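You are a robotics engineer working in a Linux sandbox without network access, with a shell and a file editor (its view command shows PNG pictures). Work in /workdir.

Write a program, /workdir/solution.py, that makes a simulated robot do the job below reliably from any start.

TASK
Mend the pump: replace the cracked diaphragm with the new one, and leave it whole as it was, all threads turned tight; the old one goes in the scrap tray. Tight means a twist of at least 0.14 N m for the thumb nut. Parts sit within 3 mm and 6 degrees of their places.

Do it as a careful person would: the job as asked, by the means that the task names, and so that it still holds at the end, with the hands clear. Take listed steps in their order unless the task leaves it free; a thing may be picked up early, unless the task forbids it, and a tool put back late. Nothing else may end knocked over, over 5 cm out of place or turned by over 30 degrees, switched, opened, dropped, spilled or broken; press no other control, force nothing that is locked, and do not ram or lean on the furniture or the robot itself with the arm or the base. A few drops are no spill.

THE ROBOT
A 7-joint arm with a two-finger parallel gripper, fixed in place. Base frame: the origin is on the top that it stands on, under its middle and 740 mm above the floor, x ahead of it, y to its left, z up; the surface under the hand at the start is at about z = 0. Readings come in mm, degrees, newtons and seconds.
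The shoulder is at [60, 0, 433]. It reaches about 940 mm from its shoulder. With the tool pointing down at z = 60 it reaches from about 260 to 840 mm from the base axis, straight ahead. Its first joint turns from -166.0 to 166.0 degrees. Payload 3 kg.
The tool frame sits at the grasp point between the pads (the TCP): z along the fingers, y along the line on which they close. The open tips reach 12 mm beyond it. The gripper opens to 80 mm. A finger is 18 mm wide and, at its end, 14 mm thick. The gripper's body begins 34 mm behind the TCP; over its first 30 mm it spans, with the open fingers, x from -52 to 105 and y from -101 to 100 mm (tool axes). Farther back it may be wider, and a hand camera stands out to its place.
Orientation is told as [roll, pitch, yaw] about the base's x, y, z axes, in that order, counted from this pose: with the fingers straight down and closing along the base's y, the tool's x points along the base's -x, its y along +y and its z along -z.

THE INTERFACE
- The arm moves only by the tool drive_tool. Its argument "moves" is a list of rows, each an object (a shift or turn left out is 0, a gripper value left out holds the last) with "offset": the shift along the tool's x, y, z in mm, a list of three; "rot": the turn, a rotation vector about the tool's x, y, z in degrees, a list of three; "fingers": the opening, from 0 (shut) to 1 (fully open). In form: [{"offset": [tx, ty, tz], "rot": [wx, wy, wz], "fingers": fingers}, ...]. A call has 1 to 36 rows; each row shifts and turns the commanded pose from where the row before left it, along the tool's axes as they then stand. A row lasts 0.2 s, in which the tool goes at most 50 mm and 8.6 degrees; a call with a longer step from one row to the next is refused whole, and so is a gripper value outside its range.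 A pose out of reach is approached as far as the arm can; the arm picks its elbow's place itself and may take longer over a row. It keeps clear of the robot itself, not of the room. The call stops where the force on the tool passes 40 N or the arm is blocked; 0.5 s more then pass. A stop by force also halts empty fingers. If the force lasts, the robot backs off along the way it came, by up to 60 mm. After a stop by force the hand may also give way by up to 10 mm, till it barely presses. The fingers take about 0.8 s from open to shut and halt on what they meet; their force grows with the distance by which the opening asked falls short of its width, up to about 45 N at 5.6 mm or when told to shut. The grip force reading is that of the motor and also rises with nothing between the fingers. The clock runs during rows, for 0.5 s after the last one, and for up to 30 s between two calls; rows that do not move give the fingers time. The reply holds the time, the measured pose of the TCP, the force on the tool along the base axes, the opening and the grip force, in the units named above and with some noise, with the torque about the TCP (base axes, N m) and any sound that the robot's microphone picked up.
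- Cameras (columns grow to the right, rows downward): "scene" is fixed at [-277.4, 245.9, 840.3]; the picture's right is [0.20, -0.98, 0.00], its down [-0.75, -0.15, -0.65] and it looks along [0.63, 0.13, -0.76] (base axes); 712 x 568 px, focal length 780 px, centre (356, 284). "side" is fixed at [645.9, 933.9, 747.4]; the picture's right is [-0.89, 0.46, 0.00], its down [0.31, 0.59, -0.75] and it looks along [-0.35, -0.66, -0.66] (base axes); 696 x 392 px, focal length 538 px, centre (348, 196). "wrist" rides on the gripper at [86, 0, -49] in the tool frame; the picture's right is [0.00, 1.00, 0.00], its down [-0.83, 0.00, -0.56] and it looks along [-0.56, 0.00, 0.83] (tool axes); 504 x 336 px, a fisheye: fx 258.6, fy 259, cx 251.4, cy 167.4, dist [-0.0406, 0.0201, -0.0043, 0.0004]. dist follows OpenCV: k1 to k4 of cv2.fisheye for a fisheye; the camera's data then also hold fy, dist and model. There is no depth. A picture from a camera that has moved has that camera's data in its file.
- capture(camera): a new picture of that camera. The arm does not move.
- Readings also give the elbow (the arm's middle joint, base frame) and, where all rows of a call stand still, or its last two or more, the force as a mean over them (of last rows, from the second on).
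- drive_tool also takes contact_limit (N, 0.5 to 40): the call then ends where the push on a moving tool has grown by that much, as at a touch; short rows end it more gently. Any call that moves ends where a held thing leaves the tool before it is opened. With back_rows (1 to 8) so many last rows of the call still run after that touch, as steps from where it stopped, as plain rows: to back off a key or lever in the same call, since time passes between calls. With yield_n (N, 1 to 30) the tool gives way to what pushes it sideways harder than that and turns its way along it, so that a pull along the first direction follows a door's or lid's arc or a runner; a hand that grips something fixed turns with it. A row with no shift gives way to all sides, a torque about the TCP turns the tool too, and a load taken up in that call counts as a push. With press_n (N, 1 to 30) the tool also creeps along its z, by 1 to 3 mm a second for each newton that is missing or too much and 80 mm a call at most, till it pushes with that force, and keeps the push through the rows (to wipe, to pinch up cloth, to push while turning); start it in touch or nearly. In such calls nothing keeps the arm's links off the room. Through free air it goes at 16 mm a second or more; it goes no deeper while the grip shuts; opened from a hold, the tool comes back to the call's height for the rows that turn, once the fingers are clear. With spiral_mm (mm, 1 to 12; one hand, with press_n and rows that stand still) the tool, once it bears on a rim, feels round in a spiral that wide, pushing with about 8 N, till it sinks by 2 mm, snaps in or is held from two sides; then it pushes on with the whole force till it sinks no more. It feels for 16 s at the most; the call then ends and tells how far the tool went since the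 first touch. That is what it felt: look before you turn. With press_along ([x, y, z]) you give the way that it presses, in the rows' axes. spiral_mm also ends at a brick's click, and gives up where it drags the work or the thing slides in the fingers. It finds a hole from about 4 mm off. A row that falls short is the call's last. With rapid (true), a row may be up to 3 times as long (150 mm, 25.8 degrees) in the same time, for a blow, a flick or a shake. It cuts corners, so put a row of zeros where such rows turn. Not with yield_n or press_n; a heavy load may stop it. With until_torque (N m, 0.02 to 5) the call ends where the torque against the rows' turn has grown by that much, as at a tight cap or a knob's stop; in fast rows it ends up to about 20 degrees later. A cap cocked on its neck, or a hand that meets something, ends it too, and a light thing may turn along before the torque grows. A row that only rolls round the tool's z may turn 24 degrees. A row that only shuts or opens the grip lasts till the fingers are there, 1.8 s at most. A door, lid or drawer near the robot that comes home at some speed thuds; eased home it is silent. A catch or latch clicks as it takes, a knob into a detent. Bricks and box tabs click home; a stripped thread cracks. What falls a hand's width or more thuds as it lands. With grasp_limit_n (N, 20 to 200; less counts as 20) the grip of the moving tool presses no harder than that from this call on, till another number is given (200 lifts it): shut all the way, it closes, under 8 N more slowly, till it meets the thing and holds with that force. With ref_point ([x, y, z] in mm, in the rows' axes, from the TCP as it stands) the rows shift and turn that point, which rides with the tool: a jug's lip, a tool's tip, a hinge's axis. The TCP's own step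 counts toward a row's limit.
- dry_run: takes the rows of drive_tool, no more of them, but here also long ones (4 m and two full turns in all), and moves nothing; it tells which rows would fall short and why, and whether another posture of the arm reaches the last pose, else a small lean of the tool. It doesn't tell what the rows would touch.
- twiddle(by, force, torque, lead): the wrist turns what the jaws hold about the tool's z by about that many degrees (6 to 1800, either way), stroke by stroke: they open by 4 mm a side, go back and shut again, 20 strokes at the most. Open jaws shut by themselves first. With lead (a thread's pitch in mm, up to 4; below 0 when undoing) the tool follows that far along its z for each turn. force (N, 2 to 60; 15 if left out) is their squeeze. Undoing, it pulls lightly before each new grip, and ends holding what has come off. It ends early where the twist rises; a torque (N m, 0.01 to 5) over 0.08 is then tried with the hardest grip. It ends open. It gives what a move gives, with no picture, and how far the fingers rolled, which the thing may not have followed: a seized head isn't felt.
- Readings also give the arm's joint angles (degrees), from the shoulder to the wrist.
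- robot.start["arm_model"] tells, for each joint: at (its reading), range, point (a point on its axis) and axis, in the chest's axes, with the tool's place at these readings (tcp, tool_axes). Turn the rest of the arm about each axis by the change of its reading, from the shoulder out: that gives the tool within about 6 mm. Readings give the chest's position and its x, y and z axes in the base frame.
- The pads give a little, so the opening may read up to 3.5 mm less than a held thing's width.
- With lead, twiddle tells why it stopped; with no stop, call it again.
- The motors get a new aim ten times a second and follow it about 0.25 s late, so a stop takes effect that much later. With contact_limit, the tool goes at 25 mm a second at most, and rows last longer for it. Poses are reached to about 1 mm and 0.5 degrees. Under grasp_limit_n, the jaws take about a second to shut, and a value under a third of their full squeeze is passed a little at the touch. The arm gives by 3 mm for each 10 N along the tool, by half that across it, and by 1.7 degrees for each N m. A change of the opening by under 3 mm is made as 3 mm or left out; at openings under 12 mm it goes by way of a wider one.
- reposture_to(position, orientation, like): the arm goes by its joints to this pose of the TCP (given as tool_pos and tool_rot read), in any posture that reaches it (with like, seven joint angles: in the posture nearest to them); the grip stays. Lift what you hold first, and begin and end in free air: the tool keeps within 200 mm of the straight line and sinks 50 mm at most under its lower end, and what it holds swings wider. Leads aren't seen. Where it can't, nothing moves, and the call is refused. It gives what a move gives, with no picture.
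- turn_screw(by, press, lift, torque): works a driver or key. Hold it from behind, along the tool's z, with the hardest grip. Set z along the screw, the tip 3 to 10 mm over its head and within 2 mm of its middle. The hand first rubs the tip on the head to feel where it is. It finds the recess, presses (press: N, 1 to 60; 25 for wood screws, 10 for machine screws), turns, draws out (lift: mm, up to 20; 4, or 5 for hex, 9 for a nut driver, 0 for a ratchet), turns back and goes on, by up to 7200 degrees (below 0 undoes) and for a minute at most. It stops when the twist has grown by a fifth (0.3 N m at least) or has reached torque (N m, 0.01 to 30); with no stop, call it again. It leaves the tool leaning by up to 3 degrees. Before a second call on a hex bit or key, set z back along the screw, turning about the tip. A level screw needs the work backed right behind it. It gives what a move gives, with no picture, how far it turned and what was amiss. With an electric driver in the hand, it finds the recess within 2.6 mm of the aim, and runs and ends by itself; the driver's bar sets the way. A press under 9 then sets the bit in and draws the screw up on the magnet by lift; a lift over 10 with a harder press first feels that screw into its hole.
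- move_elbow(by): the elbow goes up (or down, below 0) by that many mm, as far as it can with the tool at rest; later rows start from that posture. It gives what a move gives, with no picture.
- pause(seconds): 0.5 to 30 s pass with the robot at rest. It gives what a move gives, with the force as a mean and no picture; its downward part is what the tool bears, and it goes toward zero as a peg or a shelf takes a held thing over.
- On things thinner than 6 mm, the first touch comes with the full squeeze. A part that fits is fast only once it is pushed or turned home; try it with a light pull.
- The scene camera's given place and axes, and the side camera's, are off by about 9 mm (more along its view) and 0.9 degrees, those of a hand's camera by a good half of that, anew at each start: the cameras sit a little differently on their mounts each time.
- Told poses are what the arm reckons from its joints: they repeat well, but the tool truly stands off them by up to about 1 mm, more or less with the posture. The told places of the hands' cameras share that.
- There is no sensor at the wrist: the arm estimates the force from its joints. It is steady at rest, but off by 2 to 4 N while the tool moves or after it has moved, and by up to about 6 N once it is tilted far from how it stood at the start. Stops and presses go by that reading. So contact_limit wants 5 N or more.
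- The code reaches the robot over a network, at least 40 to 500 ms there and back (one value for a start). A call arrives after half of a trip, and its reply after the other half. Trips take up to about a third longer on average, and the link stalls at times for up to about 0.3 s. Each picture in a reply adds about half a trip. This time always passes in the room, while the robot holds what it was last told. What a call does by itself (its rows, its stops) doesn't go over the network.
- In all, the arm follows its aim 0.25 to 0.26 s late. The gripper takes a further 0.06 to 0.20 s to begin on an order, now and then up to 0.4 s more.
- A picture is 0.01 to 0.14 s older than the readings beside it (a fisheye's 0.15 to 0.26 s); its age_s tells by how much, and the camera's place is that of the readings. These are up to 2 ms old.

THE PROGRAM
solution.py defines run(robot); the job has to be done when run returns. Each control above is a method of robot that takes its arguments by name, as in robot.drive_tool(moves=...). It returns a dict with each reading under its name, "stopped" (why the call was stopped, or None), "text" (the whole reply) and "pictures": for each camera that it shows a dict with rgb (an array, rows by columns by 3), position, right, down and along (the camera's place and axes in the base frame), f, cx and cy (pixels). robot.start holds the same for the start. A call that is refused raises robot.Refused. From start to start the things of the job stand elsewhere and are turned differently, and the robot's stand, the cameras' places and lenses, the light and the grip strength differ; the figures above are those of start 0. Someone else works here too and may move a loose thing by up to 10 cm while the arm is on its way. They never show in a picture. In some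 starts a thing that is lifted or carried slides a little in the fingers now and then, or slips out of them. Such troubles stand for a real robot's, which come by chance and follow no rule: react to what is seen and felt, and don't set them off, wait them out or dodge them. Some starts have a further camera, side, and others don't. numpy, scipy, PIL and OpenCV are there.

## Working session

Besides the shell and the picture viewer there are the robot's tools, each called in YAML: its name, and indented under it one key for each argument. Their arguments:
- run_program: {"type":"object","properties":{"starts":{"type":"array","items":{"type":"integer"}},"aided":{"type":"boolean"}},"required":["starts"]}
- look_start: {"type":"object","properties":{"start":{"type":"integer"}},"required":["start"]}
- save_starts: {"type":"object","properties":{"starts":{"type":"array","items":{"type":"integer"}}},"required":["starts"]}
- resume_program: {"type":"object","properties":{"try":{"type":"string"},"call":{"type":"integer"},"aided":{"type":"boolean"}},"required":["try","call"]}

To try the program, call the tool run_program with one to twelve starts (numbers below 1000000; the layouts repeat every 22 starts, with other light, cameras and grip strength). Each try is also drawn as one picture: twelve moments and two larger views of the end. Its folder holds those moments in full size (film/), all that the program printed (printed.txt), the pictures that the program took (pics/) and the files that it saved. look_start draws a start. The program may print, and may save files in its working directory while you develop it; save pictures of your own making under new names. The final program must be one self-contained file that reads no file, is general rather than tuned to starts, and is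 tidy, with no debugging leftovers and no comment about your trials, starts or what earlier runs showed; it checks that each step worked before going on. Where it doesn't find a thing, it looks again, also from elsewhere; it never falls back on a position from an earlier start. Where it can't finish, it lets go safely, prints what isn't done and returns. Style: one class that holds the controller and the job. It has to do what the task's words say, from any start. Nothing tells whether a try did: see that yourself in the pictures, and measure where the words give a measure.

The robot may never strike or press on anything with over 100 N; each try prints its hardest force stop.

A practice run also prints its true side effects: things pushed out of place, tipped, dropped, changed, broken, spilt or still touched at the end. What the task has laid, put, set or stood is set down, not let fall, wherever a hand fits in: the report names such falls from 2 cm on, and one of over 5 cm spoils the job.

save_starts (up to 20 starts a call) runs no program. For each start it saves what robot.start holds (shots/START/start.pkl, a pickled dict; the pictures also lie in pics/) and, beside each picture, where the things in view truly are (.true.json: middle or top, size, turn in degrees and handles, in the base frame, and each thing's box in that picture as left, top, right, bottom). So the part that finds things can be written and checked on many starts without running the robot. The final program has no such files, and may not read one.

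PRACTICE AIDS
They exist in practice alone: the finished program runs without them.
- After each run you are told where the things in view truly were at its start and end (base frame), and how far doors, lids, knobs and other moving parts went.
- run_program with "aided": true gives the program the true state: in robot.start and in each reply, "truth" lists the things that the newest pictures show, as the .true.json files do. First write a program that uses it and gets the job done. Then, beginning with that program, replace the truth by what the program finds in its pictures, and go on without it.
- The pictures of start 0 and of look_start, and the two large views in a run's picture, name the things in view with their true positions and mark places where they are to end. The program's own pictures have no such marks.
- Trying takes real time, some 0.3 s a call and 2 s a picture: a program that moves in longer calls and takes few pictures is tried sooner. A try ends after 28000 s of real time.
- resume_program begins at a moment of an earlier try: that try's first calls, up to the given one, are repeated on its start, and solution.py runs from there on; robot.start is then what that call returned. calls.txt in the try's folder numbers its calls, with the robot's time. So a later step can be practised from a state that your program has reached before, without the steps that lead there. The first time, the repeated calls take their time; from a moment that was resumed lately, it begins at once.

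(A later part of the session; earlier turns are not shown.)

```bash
        """Views in which to seek the pump: those at hand, then new ones from along the bench."""
        yield [make_view(picture) for picture in self.robot.start['pictures'].values()]
        yield [make_view(self.robot.capture(camera=name)['pictures'][name]) for name in self.robot.start['pictures']]
        for swing in (0, -40, 40, -80):
            yield self.look_round(SHOULDER + polar(430, azimuth(self.robot.start['tool_pos']) + swing), LOFTY)

    def find_pump(self):
        """Finds the pump and, by it, how the hand's camera truly sits; gives the views from high over it."""
        for views in self.pump_sightings():
            rough = max(map(pump_in, views), key=lambda found: found.score)
            if rough.score < LIKELY:
                continue
            high = self.look_round(rough.pose[:3, 3], LOFTY)
            rough = max(map(pump_in, high), key=lambda found: found.score)
            if rough.score < 0.8 * LIKELY:
                continue
            place, near = rough.pose[:3, 3], []
            for k in range(3):
                self.travel(hand_at(place + polar(35, 120 * k, CRUISE), easy_yaw(place) + 120 - 120 * k))
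                near.append(self.look())
            found = max((fit(high + near, PUMP, rough.pose @ frame(turn=turn * UP), reaches=(8, 5, 3, 2), roam=16,
                             mount_freedom=(6, 6, 10, 1, 1, 1)) for turn in (0, 120, 240)), key=lambda f: f.score)
            if found.score > 0.62:
                self.pump, self.mount = found.pose, found.mount
                for view in high:
                    view.pose = view.pose @ self.mount
                return high
        raise RuntimeError('the pump is not to be found')

    def survey(self):
        """Learns where the pump, the loose things and the free bench are."""
        views = self.find_pump()
        for part in (self.head, self.valve, self.old):
            part.pose = shifted(self.pump, part.seat * UP)
        for nut, lug in zip(self.nuts, LUGS):
            nut.pose = self.pump @ frame(polar(STUD_CIRCLE, lug, NUT_SEAT))
        for item in (self.new, self.tray):
            found = max((self.recognise(view, item) for view in views), key=lambda f: f.score)
            item.pose = found.pose if found.score > LIKELY else None
        self.ground, self.walls = free_bench(views, self.pump[:3, 3], self.scene(self.tray))

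    def candidates(self, view, item):
        """Points of the bench, or of the pump's top, where a view shows an unexplained patch of the thing's paint."""
        known, eye, places = joined(self.scene(item) + view.hand), view.pose[:3, 3], []
        for top in (0.0, self.stack_top(item)):
            for place in patches(view, item.paint, top + item.height / 2, item.across):
                piece = cast(known, eye, unit(place - eye)[None])[1][0]
                if piece >= 0 and PAINTS[known.paint[piece]] in (item.paint, 'hand'):
                    continue
                off = math.dist(place[:2], self.pump[:2, 3])
                if off < 60 if top else (off < 600 and (self.walls is None or margin(self.walls, self.pump[:3, 3], place) > -90)):
                    places.append(np.array([*place[:2], top]))
        return places

    def stack_top(self, but):
        return max([self.old.seat] + [part.pose[2, 3] + part.height for part in (self.head, self.valve, self.old, self.new)
                                      if part is not but and part is not self.held and self.on_pump(part)])

    def on_pump(self, item):
        return item.pose is not None and item.pose[2, 3] > 60 and math.dist(item.pose[:2, 3], self.pump[:2, 3]) < 60

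    def recognise(self, view, item):
        """The best fit of a thing in a view: where it was, on the studs, or wherever its paint shows."""
        around = self.scene(item)
        fits = [Record(pose=None, score=0.0)]
        if item.pose is not None:
            fits.append(search(view, item.body, [item.pose], around, roam=8))
            if fits[-1].score > SURE:
                return fits[-1]
        for place in self.candidates(view, item):
            fits.append(search(view, item.body, resting_poses(item, place), around, roam=30 if item is self.tray else 14))
        if item.seat is not None and item.body is not NUT:
            guesses = [self.pump @ level(z * UP, turn) for z in np.arange(STUD_TIP, item.seat - 3, -4)
                       for turn in np.arange(0, item.repeat, 120)]
            fits.append(search(view, item.body, guesses, around, roam=4, freedom=LOOSE))
        return max(fits, key=lambda found: found.score)

    def view_over(self, place):
        """A view of a place from the travelling height, or from as near to it as the arm comes."""
        out = math.dist(place[:2], SHOULDER[:2])
        stand = SHOULDER * [1, 1, 0] + polar(np.clip(out, 300, 740), azimuth(place), CRUISE)
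        strain = WRIST_SPAN - 1 if out < 280 else np.clip(wrap(yaw_of(self.aim) - easy_yaw(stand)), -90, 90)
        self.travel(hand_at(stand, easy_yaw(stand) + (-45 if out > 740 else strain)))
        return self.look()

    def places_to_try(self, item):
        """Where to look for a thing: where it was, then at whatever views from high up show of its paint."""
        if item.pose is not None:
            yield item.pose[:3, 3]
        tried = []
        for x, y in ((0, 0), (0, -130), (230, -60), (-230, -60)):
            stand = apply(self.pump, (x, y, 0))
            if not 280 < math.dist(stand[:2], SHOULDER[:2]) < 740:
                continue
            places = [place for view in self.look_round(stand, LOFTY) for place in self.candidates(view, item)]
            for place in sorted(places, key=lambda p: np.linalg.norm(p - stand)):
                if all(math.dist(place, other) > 30 for other in tried) and margin(self.walls, self.pump[:3, 3], place) > 0:
                    tried.append(place)
                    yield place

    def locate(self, item):
        """Finds where a thing lies now, and gives the view that showed it."""
        for place in self.places_to_try(item):
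            view = self.view_over(place)
            found = self.recognise(view, item)
            if found.score > LIKELY and math.dist(found.pose[:2, 3], place[:2]) > 40:
                item.pose = found.pose
                view = self.view_over(found.pose[:3, 3])
                found = self.recognise(view, item)
            if found.score > LIKELY:
                item.pose = found.pose
                return view
        raise RuntimeError(f'the {item.name} is not to be found')

    def measure_grip(self):
        """Looks at how the held part sits in the fingers; tells whether it could be made out."""
        view, part = self.look(), self.held
        around, best = self.scene(part), Record(score=0.0)
        for slide, tip in itertools.product((0, 4, 8), (0, 12, -12, 26, -26)):
            guess = self.tool @ frame(slide * UP, (0, tip, 0)) @ self.grip
            found = fit([view], part.body, guess, around, (2, 2, 3, 4, 4, 4), (6, 4, 2, 2), roam=6)
            best = found if found.score > best.score + 0.03 else best
            if best.score > (0.85 if part.body is NUT else 0.62):
                break
        if best.score > LIKELY:
            self.grip = inverse(self.tool) @ best.pose
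        return best.score > LIKELY

    # ------------------------------------------------------------ planning

    def room(self, tool, opening, but=None):
        """How near the hand comes to anything on its way down to a pose."""
        points = skeleton(hand(opening))
        things = joined([(body, pose) for body, pose in self.scene(but)
                         if self.held is None or not np.allclose(pose, self.tool @ self.grip)])
        least = apply(tool, points[points[:, 2] < -13])[:, 2].min()
        for rise in (0, 20, 45, 90):
            at = apply(raised(tool, tool[2, 3] + rise), points)
            walls = margin(self.walls, self.pump[:3, 3], at) + 0.35 * at[:, 2]
            least = min(least, distances(things, at).min(), walls.min())
        return least

    def best_grip(self, part):
        """The tool's pose for taking a part, clear of its neighbours and as upright as can be."""
        middle = apply(part.pose, part.height / 2 * UP)
        place, own_yaw = middle + (part.grip - part.height / 2) * UP, yaw_of(part.pose)
        options = []
        for turn, lean in itertools.product(range(30, 390, 30 if part.body is NUT else 60), (0, 10, -10, 20, -20)):
            tool = hand_at(place + 9 * abs(math.sin(math.radians(lean))) * UP, own_yaw + turn, lean)
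            if abs(wrist_strain(tool)) > WRIST_SPAN or self.room(tool, part.opening) < 0.5:
                continue
            cost = abs(lean) * 0.7 + abs(wrist_strain(tool)) / 40 - min(self.room(tool, part.opening, part), 10)
            if part.body is not NUT:
                seated = self.seating(part, inverse(tool) @ part.pose)
                cost += 3 * (turn % 120 != 30) + 30 * (abs(wrist_strain(seated)) > WRIST_SPAN)
            options.append((cost, tool))
        return next((tool for _, tool in sorted(options, key=lambda o: o[0]) if self.reachable(tool)), None)

    def seating(self, part, grip):
        """The tool's pose that seats a part so held, in the way round that is easiest on the wrist."""
        poses = [self.pump @ level(part.seat * UP, turn) @ inverse(grip) for turn in np.arange(0, part.repeat and 360, part.repeat)]
        return min(poses, key=lambda pose: abs(wrist_strain(pose)))

    def free_spots(self, part):
        """Places of the bench where a part can be stood and taken up again, nearest to the pump first."""
        centre = self.pump[:3, 3]
        ring = np.array([polar(1, a) for a in range(0, 360, 15)])
        others = [(item.pose[:3, 3], item.elbow_room) for item in self.things
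                  if item.pose is not None and item is not part and item is not self.tray] + self.taken_spots
        for radius, angle in itertools.product(range(165, 400, 15), range(0, 360, 4)):
            spot = centre + polar(radius, azimuth(centre) + angle)
            if (310 < math.dist(spot[:2], SHOULDER[:2]) < 710
                    and margin(self.ground, centre, spot + (part.elbow_room + 5) * ring).min() > 0
                    and margin(self.walls, centre, spot + 105 * ring).min() > 0
                    and all(math.dist(spot[:2], place[:2]) > part.elbow_room + room for place, room in others)):
                yield spot

    def lowered(self, tool, top):
        """The tool's pose, at the height where the held part rests on a top."""
        return shifted(tool, (top - apply(tool @ self.grip, skeleton(self.held.body))[:, 2].min()) * UP)

    def standing(self, spot):
        """Poses of the tool that stand the held part on a spot: level if the hand has room for that."""
        lean = turn_between(hand_at((0, 0, 0), 0), self.upright(hand_at((0, 0, 0), 0)))
        for share, strain in itertools.product((1, 0.7, 0.4, 0), (0, -45, 45, -90, 90, 135)):
            tool = hand_at(spot, easy_yaw(spot) + strain) @ frame(turn=share * lean)
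            yield self.lowered(shifted(tool, (spot - (tool @ self.grip)[:3, 3]) * [1, 1, 0]), 0)

    def upright(self, tool):
        """The tool's pose, leaning so that the held part's axis is plumb."""
        axis = (tool @ self.grip)[:3, 2]
        turn = unit(np.cross(axis, UP)) * math.degrees(math.acos(np.clip(axis[2], -1, 1)))
        return frame(tool[:3, 3], turn) @ frame(-tool[:3, 3]) @ tool

    def scrapping(self):
        """Poses of the tool that lay the held part in the tray, the plainest first."""
        options, points = [], apply(self.grip, skeleton(self.held.body))
        for x, y, lean, strain in itertools.product(range(-40, 41, 10), range(-20, 21, 10), (0, 12, 24, 32), range(-135, 136, 15)):
            place = apply(self.tray.pose, (x, y, 0))
            tool = frame(place, polar(lean, azimuth(place) + 90)) @ hand_at((0, 0, 0), easy_yaw(place) + strain)
            inside = np.abs(apply(inverse(self.tray.pose) @ tool, points)[:, :2]).max(0)
            tool = shifted(tool, (TRAY_FLOOR - apply(tool, points)[:, 2].min()) * UP)
            stretch = math.hypot(*wrist_offset(tool))
            if inside[0] < 68 and inside[1] < 58 and stretch < 708:
                options.append((lean + math.hypot(x, y) / 5 + abs(strain) / 30 + max(0, 330 - stretch) / 3, tool))
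        return [tool for _, tool in sorted(options, key=lambda option: option[0])]

    # ------------------------------------------------------------ handling

    def pick(self, part, far_view):
        """Takes a located part and lifts it clear; tells whether it is in the hand."""
        if tilt_of(part.pose) > 40:
            raise RuntimeError(f'the {part.name} has fallen over')
        tool = self.best_grip(part)
        if tool is None:
            raise RuntimeError(f'the {part.name} lies where the hand cannot take it')
        self.fingers(part.opening)
        if not self.travel(raised(tool, tool[2, 3] + 45)):
            return False
        view, around = self.look(), self.scene(part)
        found = fit([far_view, view], part.body, part.pose, around, LOOSE)
        if fit([view], part.body, found.pose, around, (0.5,) * 6, (2,)).score < LIKELY:
            return False
        spin = 0 if part.body is NUT else wrap(yaw_of(found.pose) - yaw_of(part.pose))
        before, after = (apply(pose, part.height / 2 * UP) for pose in (part.pose, found.pose))
        after[2] = before[2] if abs(after[2] - before[2]) < 1.5 else after[2]
        tool, part.pose = level(after, spin) @ frame(-before) @ tool, found.pose
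        self.move(shifted(tool, 28 * UP), step=15)
        self.feel(tool, 10, step=5)
        if np.linalg.norm(self.tool[:3, 3] - tool[:3, 3]) > 3:
            return False
        self.fingers(0)
        if abs(self.width - part.width) > 4:
            self.fingers(part.opening)
            return False
        self.held, self.grip = part, inverse(self.tool) @ part.pose
        self.grip[1, 3] = 0
        return self.lift_off()

    def lift_off(self):
        """Draws the held part straight up until it is clear of the studs or the bench."""
        bottom = (self.aim @ self.grip)[2, 3]
        rise = max(12.0, STUD_TIP + 6 - bottom if bottom > 60 else 0)
        free = self.feel(shifted(self.aim, rise * UP), 25, step=5)
        if self.dropped():
            return False
        if not free:
            self.let_go()
        return free

    def let_go(self):
        part = self.held
        part.pose, self.held = self.tool @ self.grip, None
        self.fingers(self.width + 10)
        self.move(shifted(self.aim, 16 * UP), step=8)
        self.rise()

    def set_down(self, tool, top):
        """Lowers the held part onto a top at a pose of the tool and lets go; tells whether it did."""
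        if not self.travel(raised(tool, tool[2, 3] + 32)):
            return False
        self.measure_grip()
        tool = self.lowered(tool, top)
        self.move(shifted(tool, 14 * UP), step=10)
        if not self.dropped():
            self.feel(shifted(tool, -6 * UP), 6, step=3)
        if self.held is None or self.dropped() or self.tool[2, 3] > tool[2, 3] + 9:
            return False
        part = self.held
        self.let_go()
        part.pose = level((*part.pose[:2, 3], top), yaw_of(part.pose))
        return True

    def park(self):
        """Stands the held part on a free spot of the bench."""
        part = self.held
        self.measure_grip()
        for spot in itertools.islice(self.free_spots(part), 12):
            if any(math.dist(spot, place) < room for place, room in self.taken_spots):
                continue
            tool = next((t for t in self.standing(spot) if self.room(t, self.width + 10) > 2 and self.reachable(t)), None)
            if tool is None:
                continue
            if not self.travel(raised(tool, CRUISE)):
                return
            disc = spot + np.array([polar(r * part.elbow_room, a) for r in (0.2, 0.45, 0.7, 0.9) for a in range(0, 360, 15)])
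            colour, shown = bench_colours(self.look(), disc, self.scene())
            if np.sum(shown & ((colour[:, 0] < -0.3) | (np.abs(colour[:, 1:]).max(1) > 0.2))) < 3 and self.set_down(tool, 0):
                return
            if self.held is None:
                return
            self.taken_spots.append((spot, 57.0))
            return
        raise RuntimeError(f'there is no room to put the {part.name} down')

    def scrap(self):
        """Lays the held part in the tray."""
        self.measure_grip()
        self.locate(self.tray)
        if self.held is None:
            return
        roomy = (tool for tool in self.scrapping() if self.room(tool, self.width + 10) > 2)
        tool = next((tool for tool in itertools.islice(roomy, 150) if self.reachable(tool)), None)
        if tool is None:
            raise RuntimeError('the hand does not reach into the scrap tray')
        self.set_down(tool, TRAY_FLOOR)

    def thread_on(self):
        """Puts the held part over the studs and down on its seat; a poor grip is first mended on the bench."""
        part = self.held
        clear = STUD_TIP + 7 - part.seat

        def seated():
            return self.seating(part, self.grip)

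        if not self.measure_grip() or tilt_of(seated() @ frame(turn=(180, 0, 0))) > 4:
            return self.park()
        if not self.travel(shifted(seated(), (clear + 10) * UP)):
            return None
        for x, y, turn in ((0, 0, 0), (0, 0, 0), (1.2, 0, 0), (-1.2, 0, 0), (0, 1.2, 0), (0, -1.2, 0), (0, 0, 1.6), (0, 0, -1.6)):
            if not self.measure_grip() or self.room(seated(), part.opening) < 0.3:
                break
            tool = self.pump @ level((x, y, 0), turn) @ inverse(self.pump) @ seated()
            for above in (clear + 2, clear - 3):
                self.move(shifted(tool, above * UP), step=4, trust=0.7)
            if self.dropped():
                return None
            if self.feel(shifted(tool, (clear - 14) * UP), 8, step=1.5):
                self.feel(shifted(tool, -5 * UP), 12)
            if self.dropped():
                return None
            if self.tool[2, 3] < tool[2, 3] + 2.2:
                return self.let_go()
            self.feel(shifted(self.aim, (tool[2, 3] + clear + 4 - self.aim[2, 3]) * UP), 25)
            if self.dropped():
                return None
        return self.park()

    def bring(self, part, put, there):
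        """Takes a part and puts it somewhere, over again until it is seen to be there."""
        for _ in range(TRIES):
            if self.held is None:
                view = self.locate(part)
                if there(part):
                    return
                if not self.pick(part, view):
                    continue
            put()
        raise RuntimeError(f'the {part.name} would not go to its place')

    def parked(self, part):
        return part.pose[2, 3] < 30 and math.dist(part.pose[:2, 3], self.pump[:2, 3]) > 100

    def in_tray(self, part):
        x, y, z = apply(inverse(self.tray.pose) @ part.pose, part.height / 2 * UP)
        return abs(x) < 60 and abs(y) < 50 and z < 25

    def seated(self, part):
        """Tells whether a part lies on its seat, from the last look and a closer one."""
        if not self.on_pump(part):
            return False
        self.travel(hand_at(apply(self.pump, 165 * UP), easy_yaw(self.pump[:3, 3]) - 30))
        views = [self.look()]
        self.drive(roll(-96) + [{}])
        found = fit(views + [self.look()], part.body, part.pose, self.scene(part), LOOSE)
        off = inverse(shifted(self.pump, part.seat * UP)) @ found.pose
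        good = (found.score > LIKELY and np.linalg.norm(off[:3, 3]) < 2.5 and tilt_of(off) < 4
                and abs(wrap(yaw_of(off), part.repeat)) < 4)
        part.pose = shifted(self.pump, part.seat * UP) if good else found.pose
        return good

    # ------------------------------------------------------------ the nuts

    def over_stud(self, lug, strain, z=TURNING_HEIGHT):
        stud = apply(self.pump, polar(STUD_CIRCLE, lug, z))
        return hand_at(stud, easy_yaw(stud) + strain)

    def straddle(self, pose):
        """Lowers the open fingers round a nut on its stud."""
        self.fingers(34)
        if not (self.travel(shifted(pose, 16 * UP)) and self.feel(pose, 10)):
            raise RuntimeError('the fingers do not get round a thumb nut')

    def strokes(self, lug, way, count):
        """Turns a nut on (way 1) or off (way -1) stroke by stroke, and ends open at a stroke's beginning."""
        start = self.over_stud(lug, way * STROKE / 2)
        stroke = [{'fingers': 0}] + roll(way * STROKE, PITCH) + [{}, {'fingers': 34 / 80}] + roll(-way * STROKE)
        for _ in range(count):
            if not self.drive(self.rows_to([start]) + stroke):
                self.straddle(start)
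        self.move(start)

    def pull_test(self, slack):
        """Pulls lightly at the held nut; tells whether the thread holds it."""
        self.drive([{'offset': [0, 0, -1.5]}] * 2 + [{}, {}], trust=0.0)
        fast = self.lift_force < slack - 4.0
        if fast:
            self.drive([{'offset': [0, 0, 1.5]}] * 2, trust=0.0)
        return fast

    def unscrew(self, nut, lug):
        """Turns a nut off its stud and stands it on the bench."""
        self.straddle(self.over_stud(lug, -STROKE / 2))
        self.strokes(lug, -1, STROKES)
        for _ in range(TRIES):
            slack = self.lift_force
            self.drive([{'fingers': 0}] + roll(-STROKE, PITCH), trust=0.0)
            if not self.pull_test(slack):
                break
            self.drive([{'fingers': 34 / 80}] + roll(STROKE))
            self.strokes(lug, -1, 0)
        else:
            raise RuntimeError('a thumb nut does not come off')
        nut.pose = shifted(nut.pose, (NUT_START - nut.pose[2, 3]) * UP)
        self.held, self.grip = nut, frame((TURNING_HEIGHT - NUT_START + 0.7) * UP) @ frame(turn=(0, 180, 0))
        self.lift_off()
        self.bring(nut, self.park, self.parked)

    def start_nut(self, lug):
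        """Sets the held nut on its stud and turns it until the thread has caught it."""
        nut = self.held
        start = self.over_stud(lug, STROKE / 2, STUD_TIP + 16 + nut.grip)
        if not self.travel(start):
            return None
        for x, y in ((0, 0), (0, 0), (1.3, 0), (-1.3, 0), (0, 1.3), (0, -1.3)):
            if not self.measure_grip() or tilt_of(start @ self.grip) > 6 or math.hypot(*self.grip[:2, 3]) > 2.5:
                break
            stud = apply(self.pump, polar(STUD_CIRCLE, lug, NUT_START) + (x, y, 0))
            tool = shifted(start, stud - (start @ self.grip)[:3, 3])
            if tool[2, 3] < TURNING_HEIGHT - 1:
                break
            for above in (12, 6):
                self.move(shifted(tool, above * UP), step=4, trust=0.7)
            slack = self.lift_force
            if self.dropped():
                return None
            self.feel(shifted(tool, -5 * UP), 6, step=1)
            self.drive([{'offset': [0, 0, 0.7]}] + roll(STROKE, PITCH), trust=0.0)
            if self.dropped():
                return None
            if self.pull_test(slack):
                nut.pose, self.held = level(stud, 0), None
                self.drive([{'fingers': 34 / 80}] + roll(-STROKE))
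                return True
            self.move(shifted(self.aim, 10 * UP), step=5)
            self.drive(roll(-STROKE) + [{}])
            if self.dropped():
                return None
        return self.park()

    def screw_on(self, nut, lug):
        """Fetches a nut and runs it down its stud."""
        for _ in range(TRIES):
            if (self.held is not None or self.pick(nut, self.locate(nut))) and self.start_nut(lug):
                self.strokes(lug, 1, STROKES - 1)
                return self.rise()
        raise RuntimeError('a thumb nut does not catch on its stud')

    def tighten(self, nut, lug):
        """Turns a nut until its twist is felt twice running; tells whether it is then seen down on the head."""
        self.straddle(self.over_stud(lug, 0))
        felt = 0
        for _ in range(TRIES + 4):
            self.read(self.robot.twiddle(by=360, force=20, torque=TIGHT, lead=PITCH))
            self.aim = self.tool
            felt = felt + 1 if 'torque' in (self.reply['stopped'] or '') else 0
            if felt == 2:
                break
            self.move(self.over_stud(lug, np.clip(wrist_strain(self.tool), -90, 90)))
        self.move(shifted(self.aim, 20 * UP), step=10)
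        home = self.pump @ frame(polar(STUD_CIRCLE, lug, NUT_SEAT))
        nut.pose = fit([self.look()], NUT, home, self.scene(nut), (0.3, 0.3, 4, 0, 0, 0), (8, 4, 2)).pose
        return felt == 2 and nut.pose[2, 3] < NUT_SEAT + 1.6

    # ------------------------------------------------------------ the steps in their order

    def take_apart(self):
        for nut, lug in zip(self.nuts, LUGS):
            self.unscrew(nut, lug)
        for part in (self.head, self.valve):
            self.bring(part, self.park, self.parked)

    def scrap_old(self):
        if self.tray.pose is None:
            self.locate(self.tray)
        self.bring(self.old, self.scrap, self.in_tray)

    def build_up(self):
        for part in (self.new, self.valve, self.head):
            self.bring(part, self.thread_on, self.seated)

    def fasten(self):
        for nut, lug in zip(self.nuts, LUGS):
            self.screw_on(nut, lug)
        for nut, lug in zip(self.nuts, LUGS):
            if not self.tighten(nut, lug):
                self.unscrew(nut, lug)
                self.screw_on(nut, lug)
                if not self.tighten(nut, lug):
                    raise RuntimeError('a thumb nut does not come tight')

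    def withdraw(self):
        """Puts down whatever is held and takes the hand clear."""
        try:
            for _ in range(3):
                if self.held is not None:
                    self.park()
        except (RuntimeError, self.robot.Refused) as trouble:
            print(f'Could not put a part down: {trouble}')
        if self.held is None:
            self.fingers(max(self.width, 40))
        self.rise()
        self.move(shifted(self.aim, max(0.0, 280 - self.aim[2, 3]) * UP))

    def work(self):
        steps = [('find the pump', self.survey), ('take the pump apart', self.take_apart),
                 ('lay the cracked diaphragm in the scrap tray', self.scrap_old),
                 ('fit the new diaphragm, the valve plate and the head', self.build_up),
                 ('turn the thumb nuts tight', self.fasten)]
        try:
            while steps:
                steps[0][1]()
                steps.pop(0)
            print('The pump is mended.')
        except (RuntimeError, self.robot.Refused) as trouble:
            print(f'Stopped: {trouble}. Not done: ' + '; '.join(name for name, _ in steps) + '.')
        self.withdraw()
E
cat > dev/dbg.py <<'E'


import pickle, traceback, time
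class Dbg(PumpRepair):
    def __init__(self, robot):
        self.logf = open('log.txt', 'w'); self.shots = []; self.depth = 0; self.calls = 0
        super().__init__(robot)
    def log(self, *a):
        print(f"{self.reply['time']:.0f}", ' ' * self.depth + ' '.join(str(x) for x in a), file=self.logf, flush=True)
    def look(self):
        c = self.robot.capture(camera='wrist'); p = c['pictures']['wrist']
        view = make_view(p); view.pose = view.pose @ self.mount; view.hand = [(hand(self.width), self.tool)]
        q = {k: v for k, v in p.items() if k != 'rgb'}; q['png'] = cv2.imencode('.png', np.asarray(p['rgb']))[1]
        self.shots.append(dict(tag=f"{self.reply['time']:.0f}s", pic=q, tool=self.tool, w=self.width, mount=self.mount, pump=self.pump, truth=c.get('truth'),
                               poses=[i.pose for i in self.things], held=self.held and [i is self.held for i in self.things].index(True), grip=self.grip))
        view.n = len(self.shots) - 1
        return view
    def drive(self, rows, trust=0.5, **o):
        ok = super().drive(rows, trust, **o); r = self.reply
        if not ok: self.log('!', r['tool_pos'], r['tool_rot'], 'w', r['gripper_width'], 'q', r['joint angles'][2], r['joint angles'][6], (r['stopped'] or 'SHORT').replace('the force on the tool', 'F')[:48])
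        return ok
def _d(x):
    if isinstance(x, np.ndarray) and x.shape == (4, 4): return f"({x[0,3]:.1f},{x[1,3]:.1f},{x[2,3]:.1f} y{yaw_of(x):.1f} t{min(tilt_of(x),180-tilt_of(x)) if tilt_of(x)>150 else tilt_of(x):.1f}{'v' if tilt_of(x)>150 else ''})"
    if isinstance(x, np.ndarray): return str(x.round().astype(int).tolist())
    if hasattr(x, 'name'): return x.name.split()[0]
    if hasattr(x, 'score'): return f"{x.score:.2f}{_d(x.pose)}"
    if hasattr(x, 'colour'): return f"#{getattr(x,'n','')}"
    return '' if x is None or callable(x) or isinstance(x, list) else str(x)
def _wrap(name, top):
    f = getattr(PumpRepair, name)
    def g(self, *a, **k):
        if top: self.log(name, *map(_d, a)); self.depth += 1
        try: r = f(self, *a, **k)
        finally: self.depth -= top
        more = ''
        if name == 'measure_grip': more = f"#{len(self.shots)-1} {_d(self.grip)} w{self.width}"
        if name == 'pull_test': more = f"F {self.lift_force} z {self.tool[2,3]}"
        if name == 'survey': more = f"{_d(self.pump)} mount {self.mount[:3,3].round(1)}"
        if name in ('seated', 'tighten'): more = _d(a[0].pose)
        if name == 'dropped' and not r: return r
        if not top or more or r is False: self.log(name + '=', *([] if top else map(_d, a)), _d(r), more)
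        return r
    setattr(Dbg, name, g)
for _n in 'survey unscrew bring pick park scrap thread_on screw_on start_nut tighten unwind set_down withdraw'.split(): _wrap(_n, 1)
for _n in 'recognise measure_grip best_grip seated pull_test dropped'.split(): _wrap(_n, 0)
def run(robot):
    job = Dbg(robot)
    try: job.work()
    except Exception: traceback.print_exc(file=job.logf); print(traceback.format_exc()[-300:])
    finally: job.logf.flush(); pickle.dump(job.shots, open('shots.pkl', 'wb'))
E
cat > dev/build.sh <<'E'
cd /workdir
cat dev/geom.py dev/solid.py dev/parts.py dev/sight.py dev/motion.py dev/job.py > solution.py
if [ "$1" = dev ]; then cat dev/dbg.py >> solution.py; else printf '\n\ndef run(robot):\n    PumpRepair(robot).work()\n' >> solution.py; fi
python3 -c "import solution"
E
sh dev/build.sh dev; cat > /tmp/t7.py <<'E'
import sys,time; sys.path.insert(0,'/workdir/dev'); sys.path.insert(0,'/workdir')
import solution as S, pickle, numpy as np, cv2
from mont import mont
from tools import load
class R: 
    def dry_run(s,moves): return dict(text='ok')
ims=[]
for st in (0,1,6,8,14,16,18):
    V,P,T=pickle.load(open(f'/tmp/sv{st}.pkl','rb')); r=R(); r.start=load(st)[0]; j=S.PumpRepair(r); t=time.time()
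    for v in V: v.hand=[(S.hand(80),v.tool)]
    j.pump=P; j.find_pump=lambda:V[:3]; j.survey(); t1=time.time()-t
    nd=T['new diaphragm'][0]; tr=T['scrap'][0]; ax=np.array(nd['centre'][:2])-S.polar(9.75,nd['yaw']+90)[:2]
    print(st,f'{t1:.1f}s new',j.new.pose is not None and ((j.new.pose[:2,3]-ax).round(1),round(S.wrap(S.yaw_of(j.new.pose)-nd['yaw'],120),1)),'tray',j.tray.pose is not None and ((j.tray.pose[:2,3]-tr['top'][:2]).round(1),round(S.wrap(S.yaw_of(j.tray.pose)-tr['yaw'],180),1)),end=' ')
    g=np.arange(-400,400,2.); X,Y=np.meshgrid(g,-g); W=S.apply(P,np.stack([X,Y,0*X],-1))
    im=np.max([S.sample(v.rgb,S.project(v,W)) for v in V[:3]],0).copy(); px=lambda p:tuple(int(u) for u in S.apply(S.inverse(P),p)[:2]*[.5,-.5]+200)
    for a in range(360):
        cv2.circle(im,px(P[:3,3]+S.polar(j.ground[a],a)),1,(255,0,0) if j.walls[a]<999 else (0,255,0),-1)
    for p in j.nuts+[j.head,j.valve,j.old]:
        s=next(j.free_spots(p),None)
        if s is None: print('NOSPOT',end=' '); continue
        p.pose=S.level(s,0); cv2.circle(im,px(s),6 if p.body is S.NUT else 23,(255,255,0),1)
    t=time.time(); g=j.best_grip(j.new); print('grip',g is not None and (round(S.wrist_strain(g)),round(180-S.tilt_of(g)),round(j.room(g,70,j.new),1)),f'{time.time()-t:.1f}s')
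    ims.append(im)
mont(ims,4,'/workdir/v/m.png')
E
python3 /tmp/t7.py
```

```text
0 1.7s new (array([ 0.1, -1.7]), 0.1) tray (array([-4. , -3.4]), -0.9) NOSPOT NOSPOT NOSPOT NOSPOT NOSPOT grip False 1.1s
1 1.8s new (array([-0.4, -1.1]), 0.4) tray (array([6.2, 0.7]), -0.2) NOSPOT NOSPOT NOSPOT NOSPOT NOSPOT NOSPOT grip False 1.1s
6 1.8s new (array([-0.2, -2. ]), -0.6) tray (array([ 2.8, -0.3]), 0.5) NOSPOT grip False 1.1s
8 1.7s new (array([ 0.7, -0.1]), -0.7) tray (array([-3. , -2.3]), 0.3) NOSPOT grip False 0.9s
14 1.6s new (array([0.8, 2.3]), 0.6) tray (array([-2.7, -3.2]), -0.9) NOSPOT NOSPOT grip False 0.9s
16 1.5s new (array([0.3, 0.3]), -0.4) tray (array([4. , 1.6]), 1.8) NOSPOT grip False 1.1s
18 1.7s new (array([2. , 1.4]), 0.4) tray (array([3.6, 3.7]), 0.7) NOSPOT NOSPOT NOSPOT NOSPOT NOSPOT NOSPOT grip False 1.1s
```

View /workdir/v/m.png

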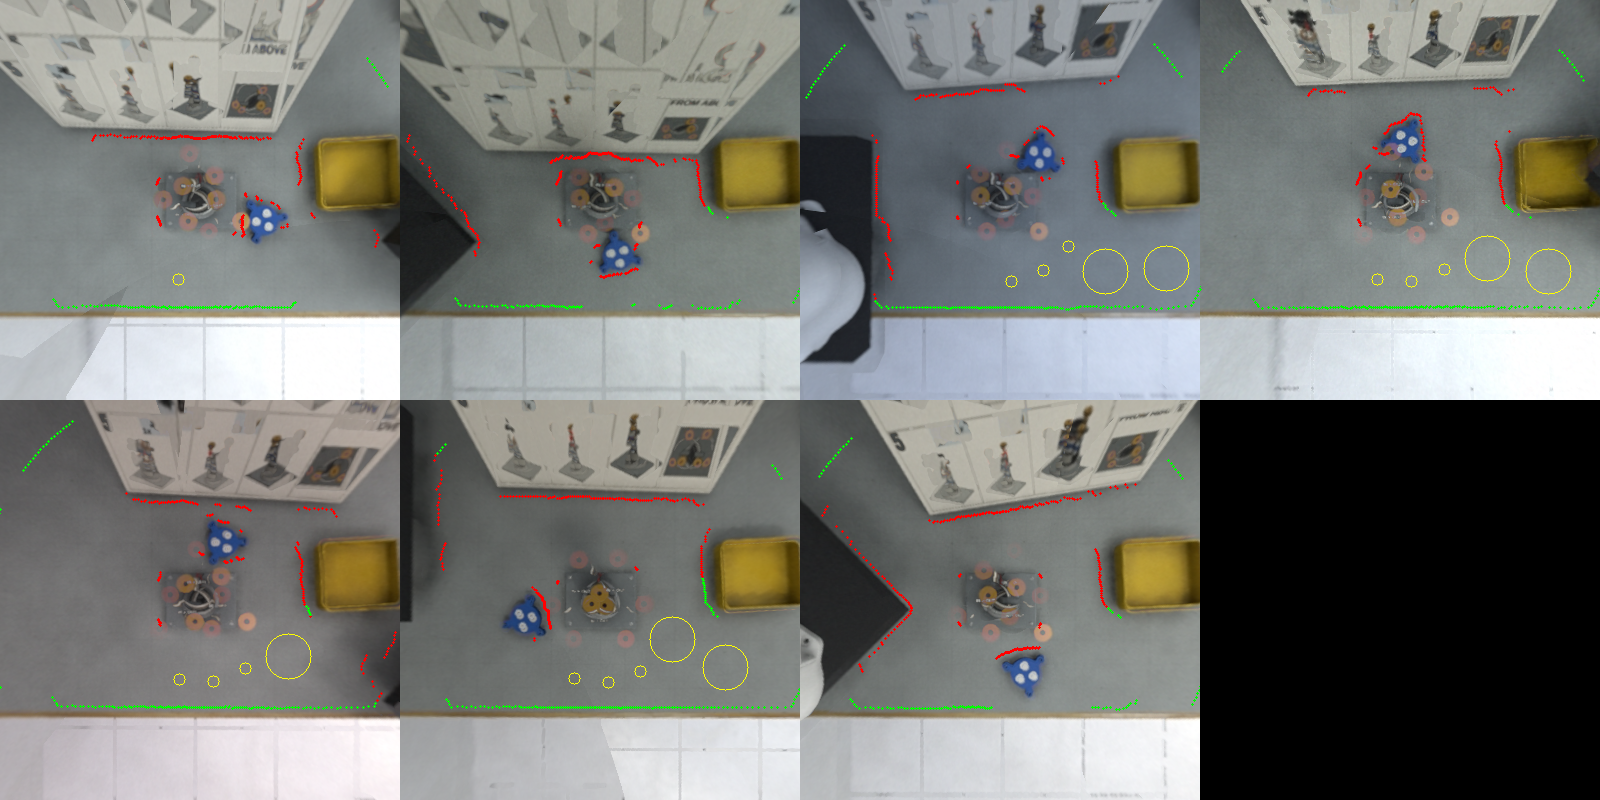

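```bash
cd /workdir; ls dev runs; wc -l dev/*.py; cat dev/build.sh
```

```text
dev:
aid.py
arm0.py
base.py
brief.py
build.sh
dbg.py
exp1.py
exp2.py
exp3.py
geom.py
job.py
mont.py
motion.py
parts.py
sight.py
solid.py
tools.py
vt.py

runs:
003_start5
004_start5
005_start5
006_start5
007_start30
007_start8
008_start11
008_start13
008_start16
008_start2
008_start4
008_start5
009_start5
010_start5
011_start2
011_start5
012_start2
012_start4
012_start5
013_start0
013_start1
013_start14
013_start16
013_start18
013_start20
013_start6
013_start8
   69 dev/aid.py
   63 dev/arm0.py
   53 dev/base.py
   13 dev/brief.py
   50 dev/dbg.py
   43 dev/exp1.py
   64 dev/exp2.py
   28 dev/exp3.py
  144 dev/geom.py
  661 dev/job.py
   17 dev/mont.py
   59 dev/motion.py
   52 dev/parts.py
  170 dev/sight.py
  123 dev/solid.py
   28 dev/tools.py
   45 dev/vt.py
 1682 total
cd /workdir
cat dev/geom.py dev/solid.py dev/parts.py dev/sight.py dev/motion.py dev/job.py > solution.py
if [ "$1" = dev ]; then cat dev/dbg.py >> solution.py; else printf '\n\ndef run(robot):\n    PumpRepair(robot).work()\n' >> solution.py; fi
python3 -c "import solution"
```

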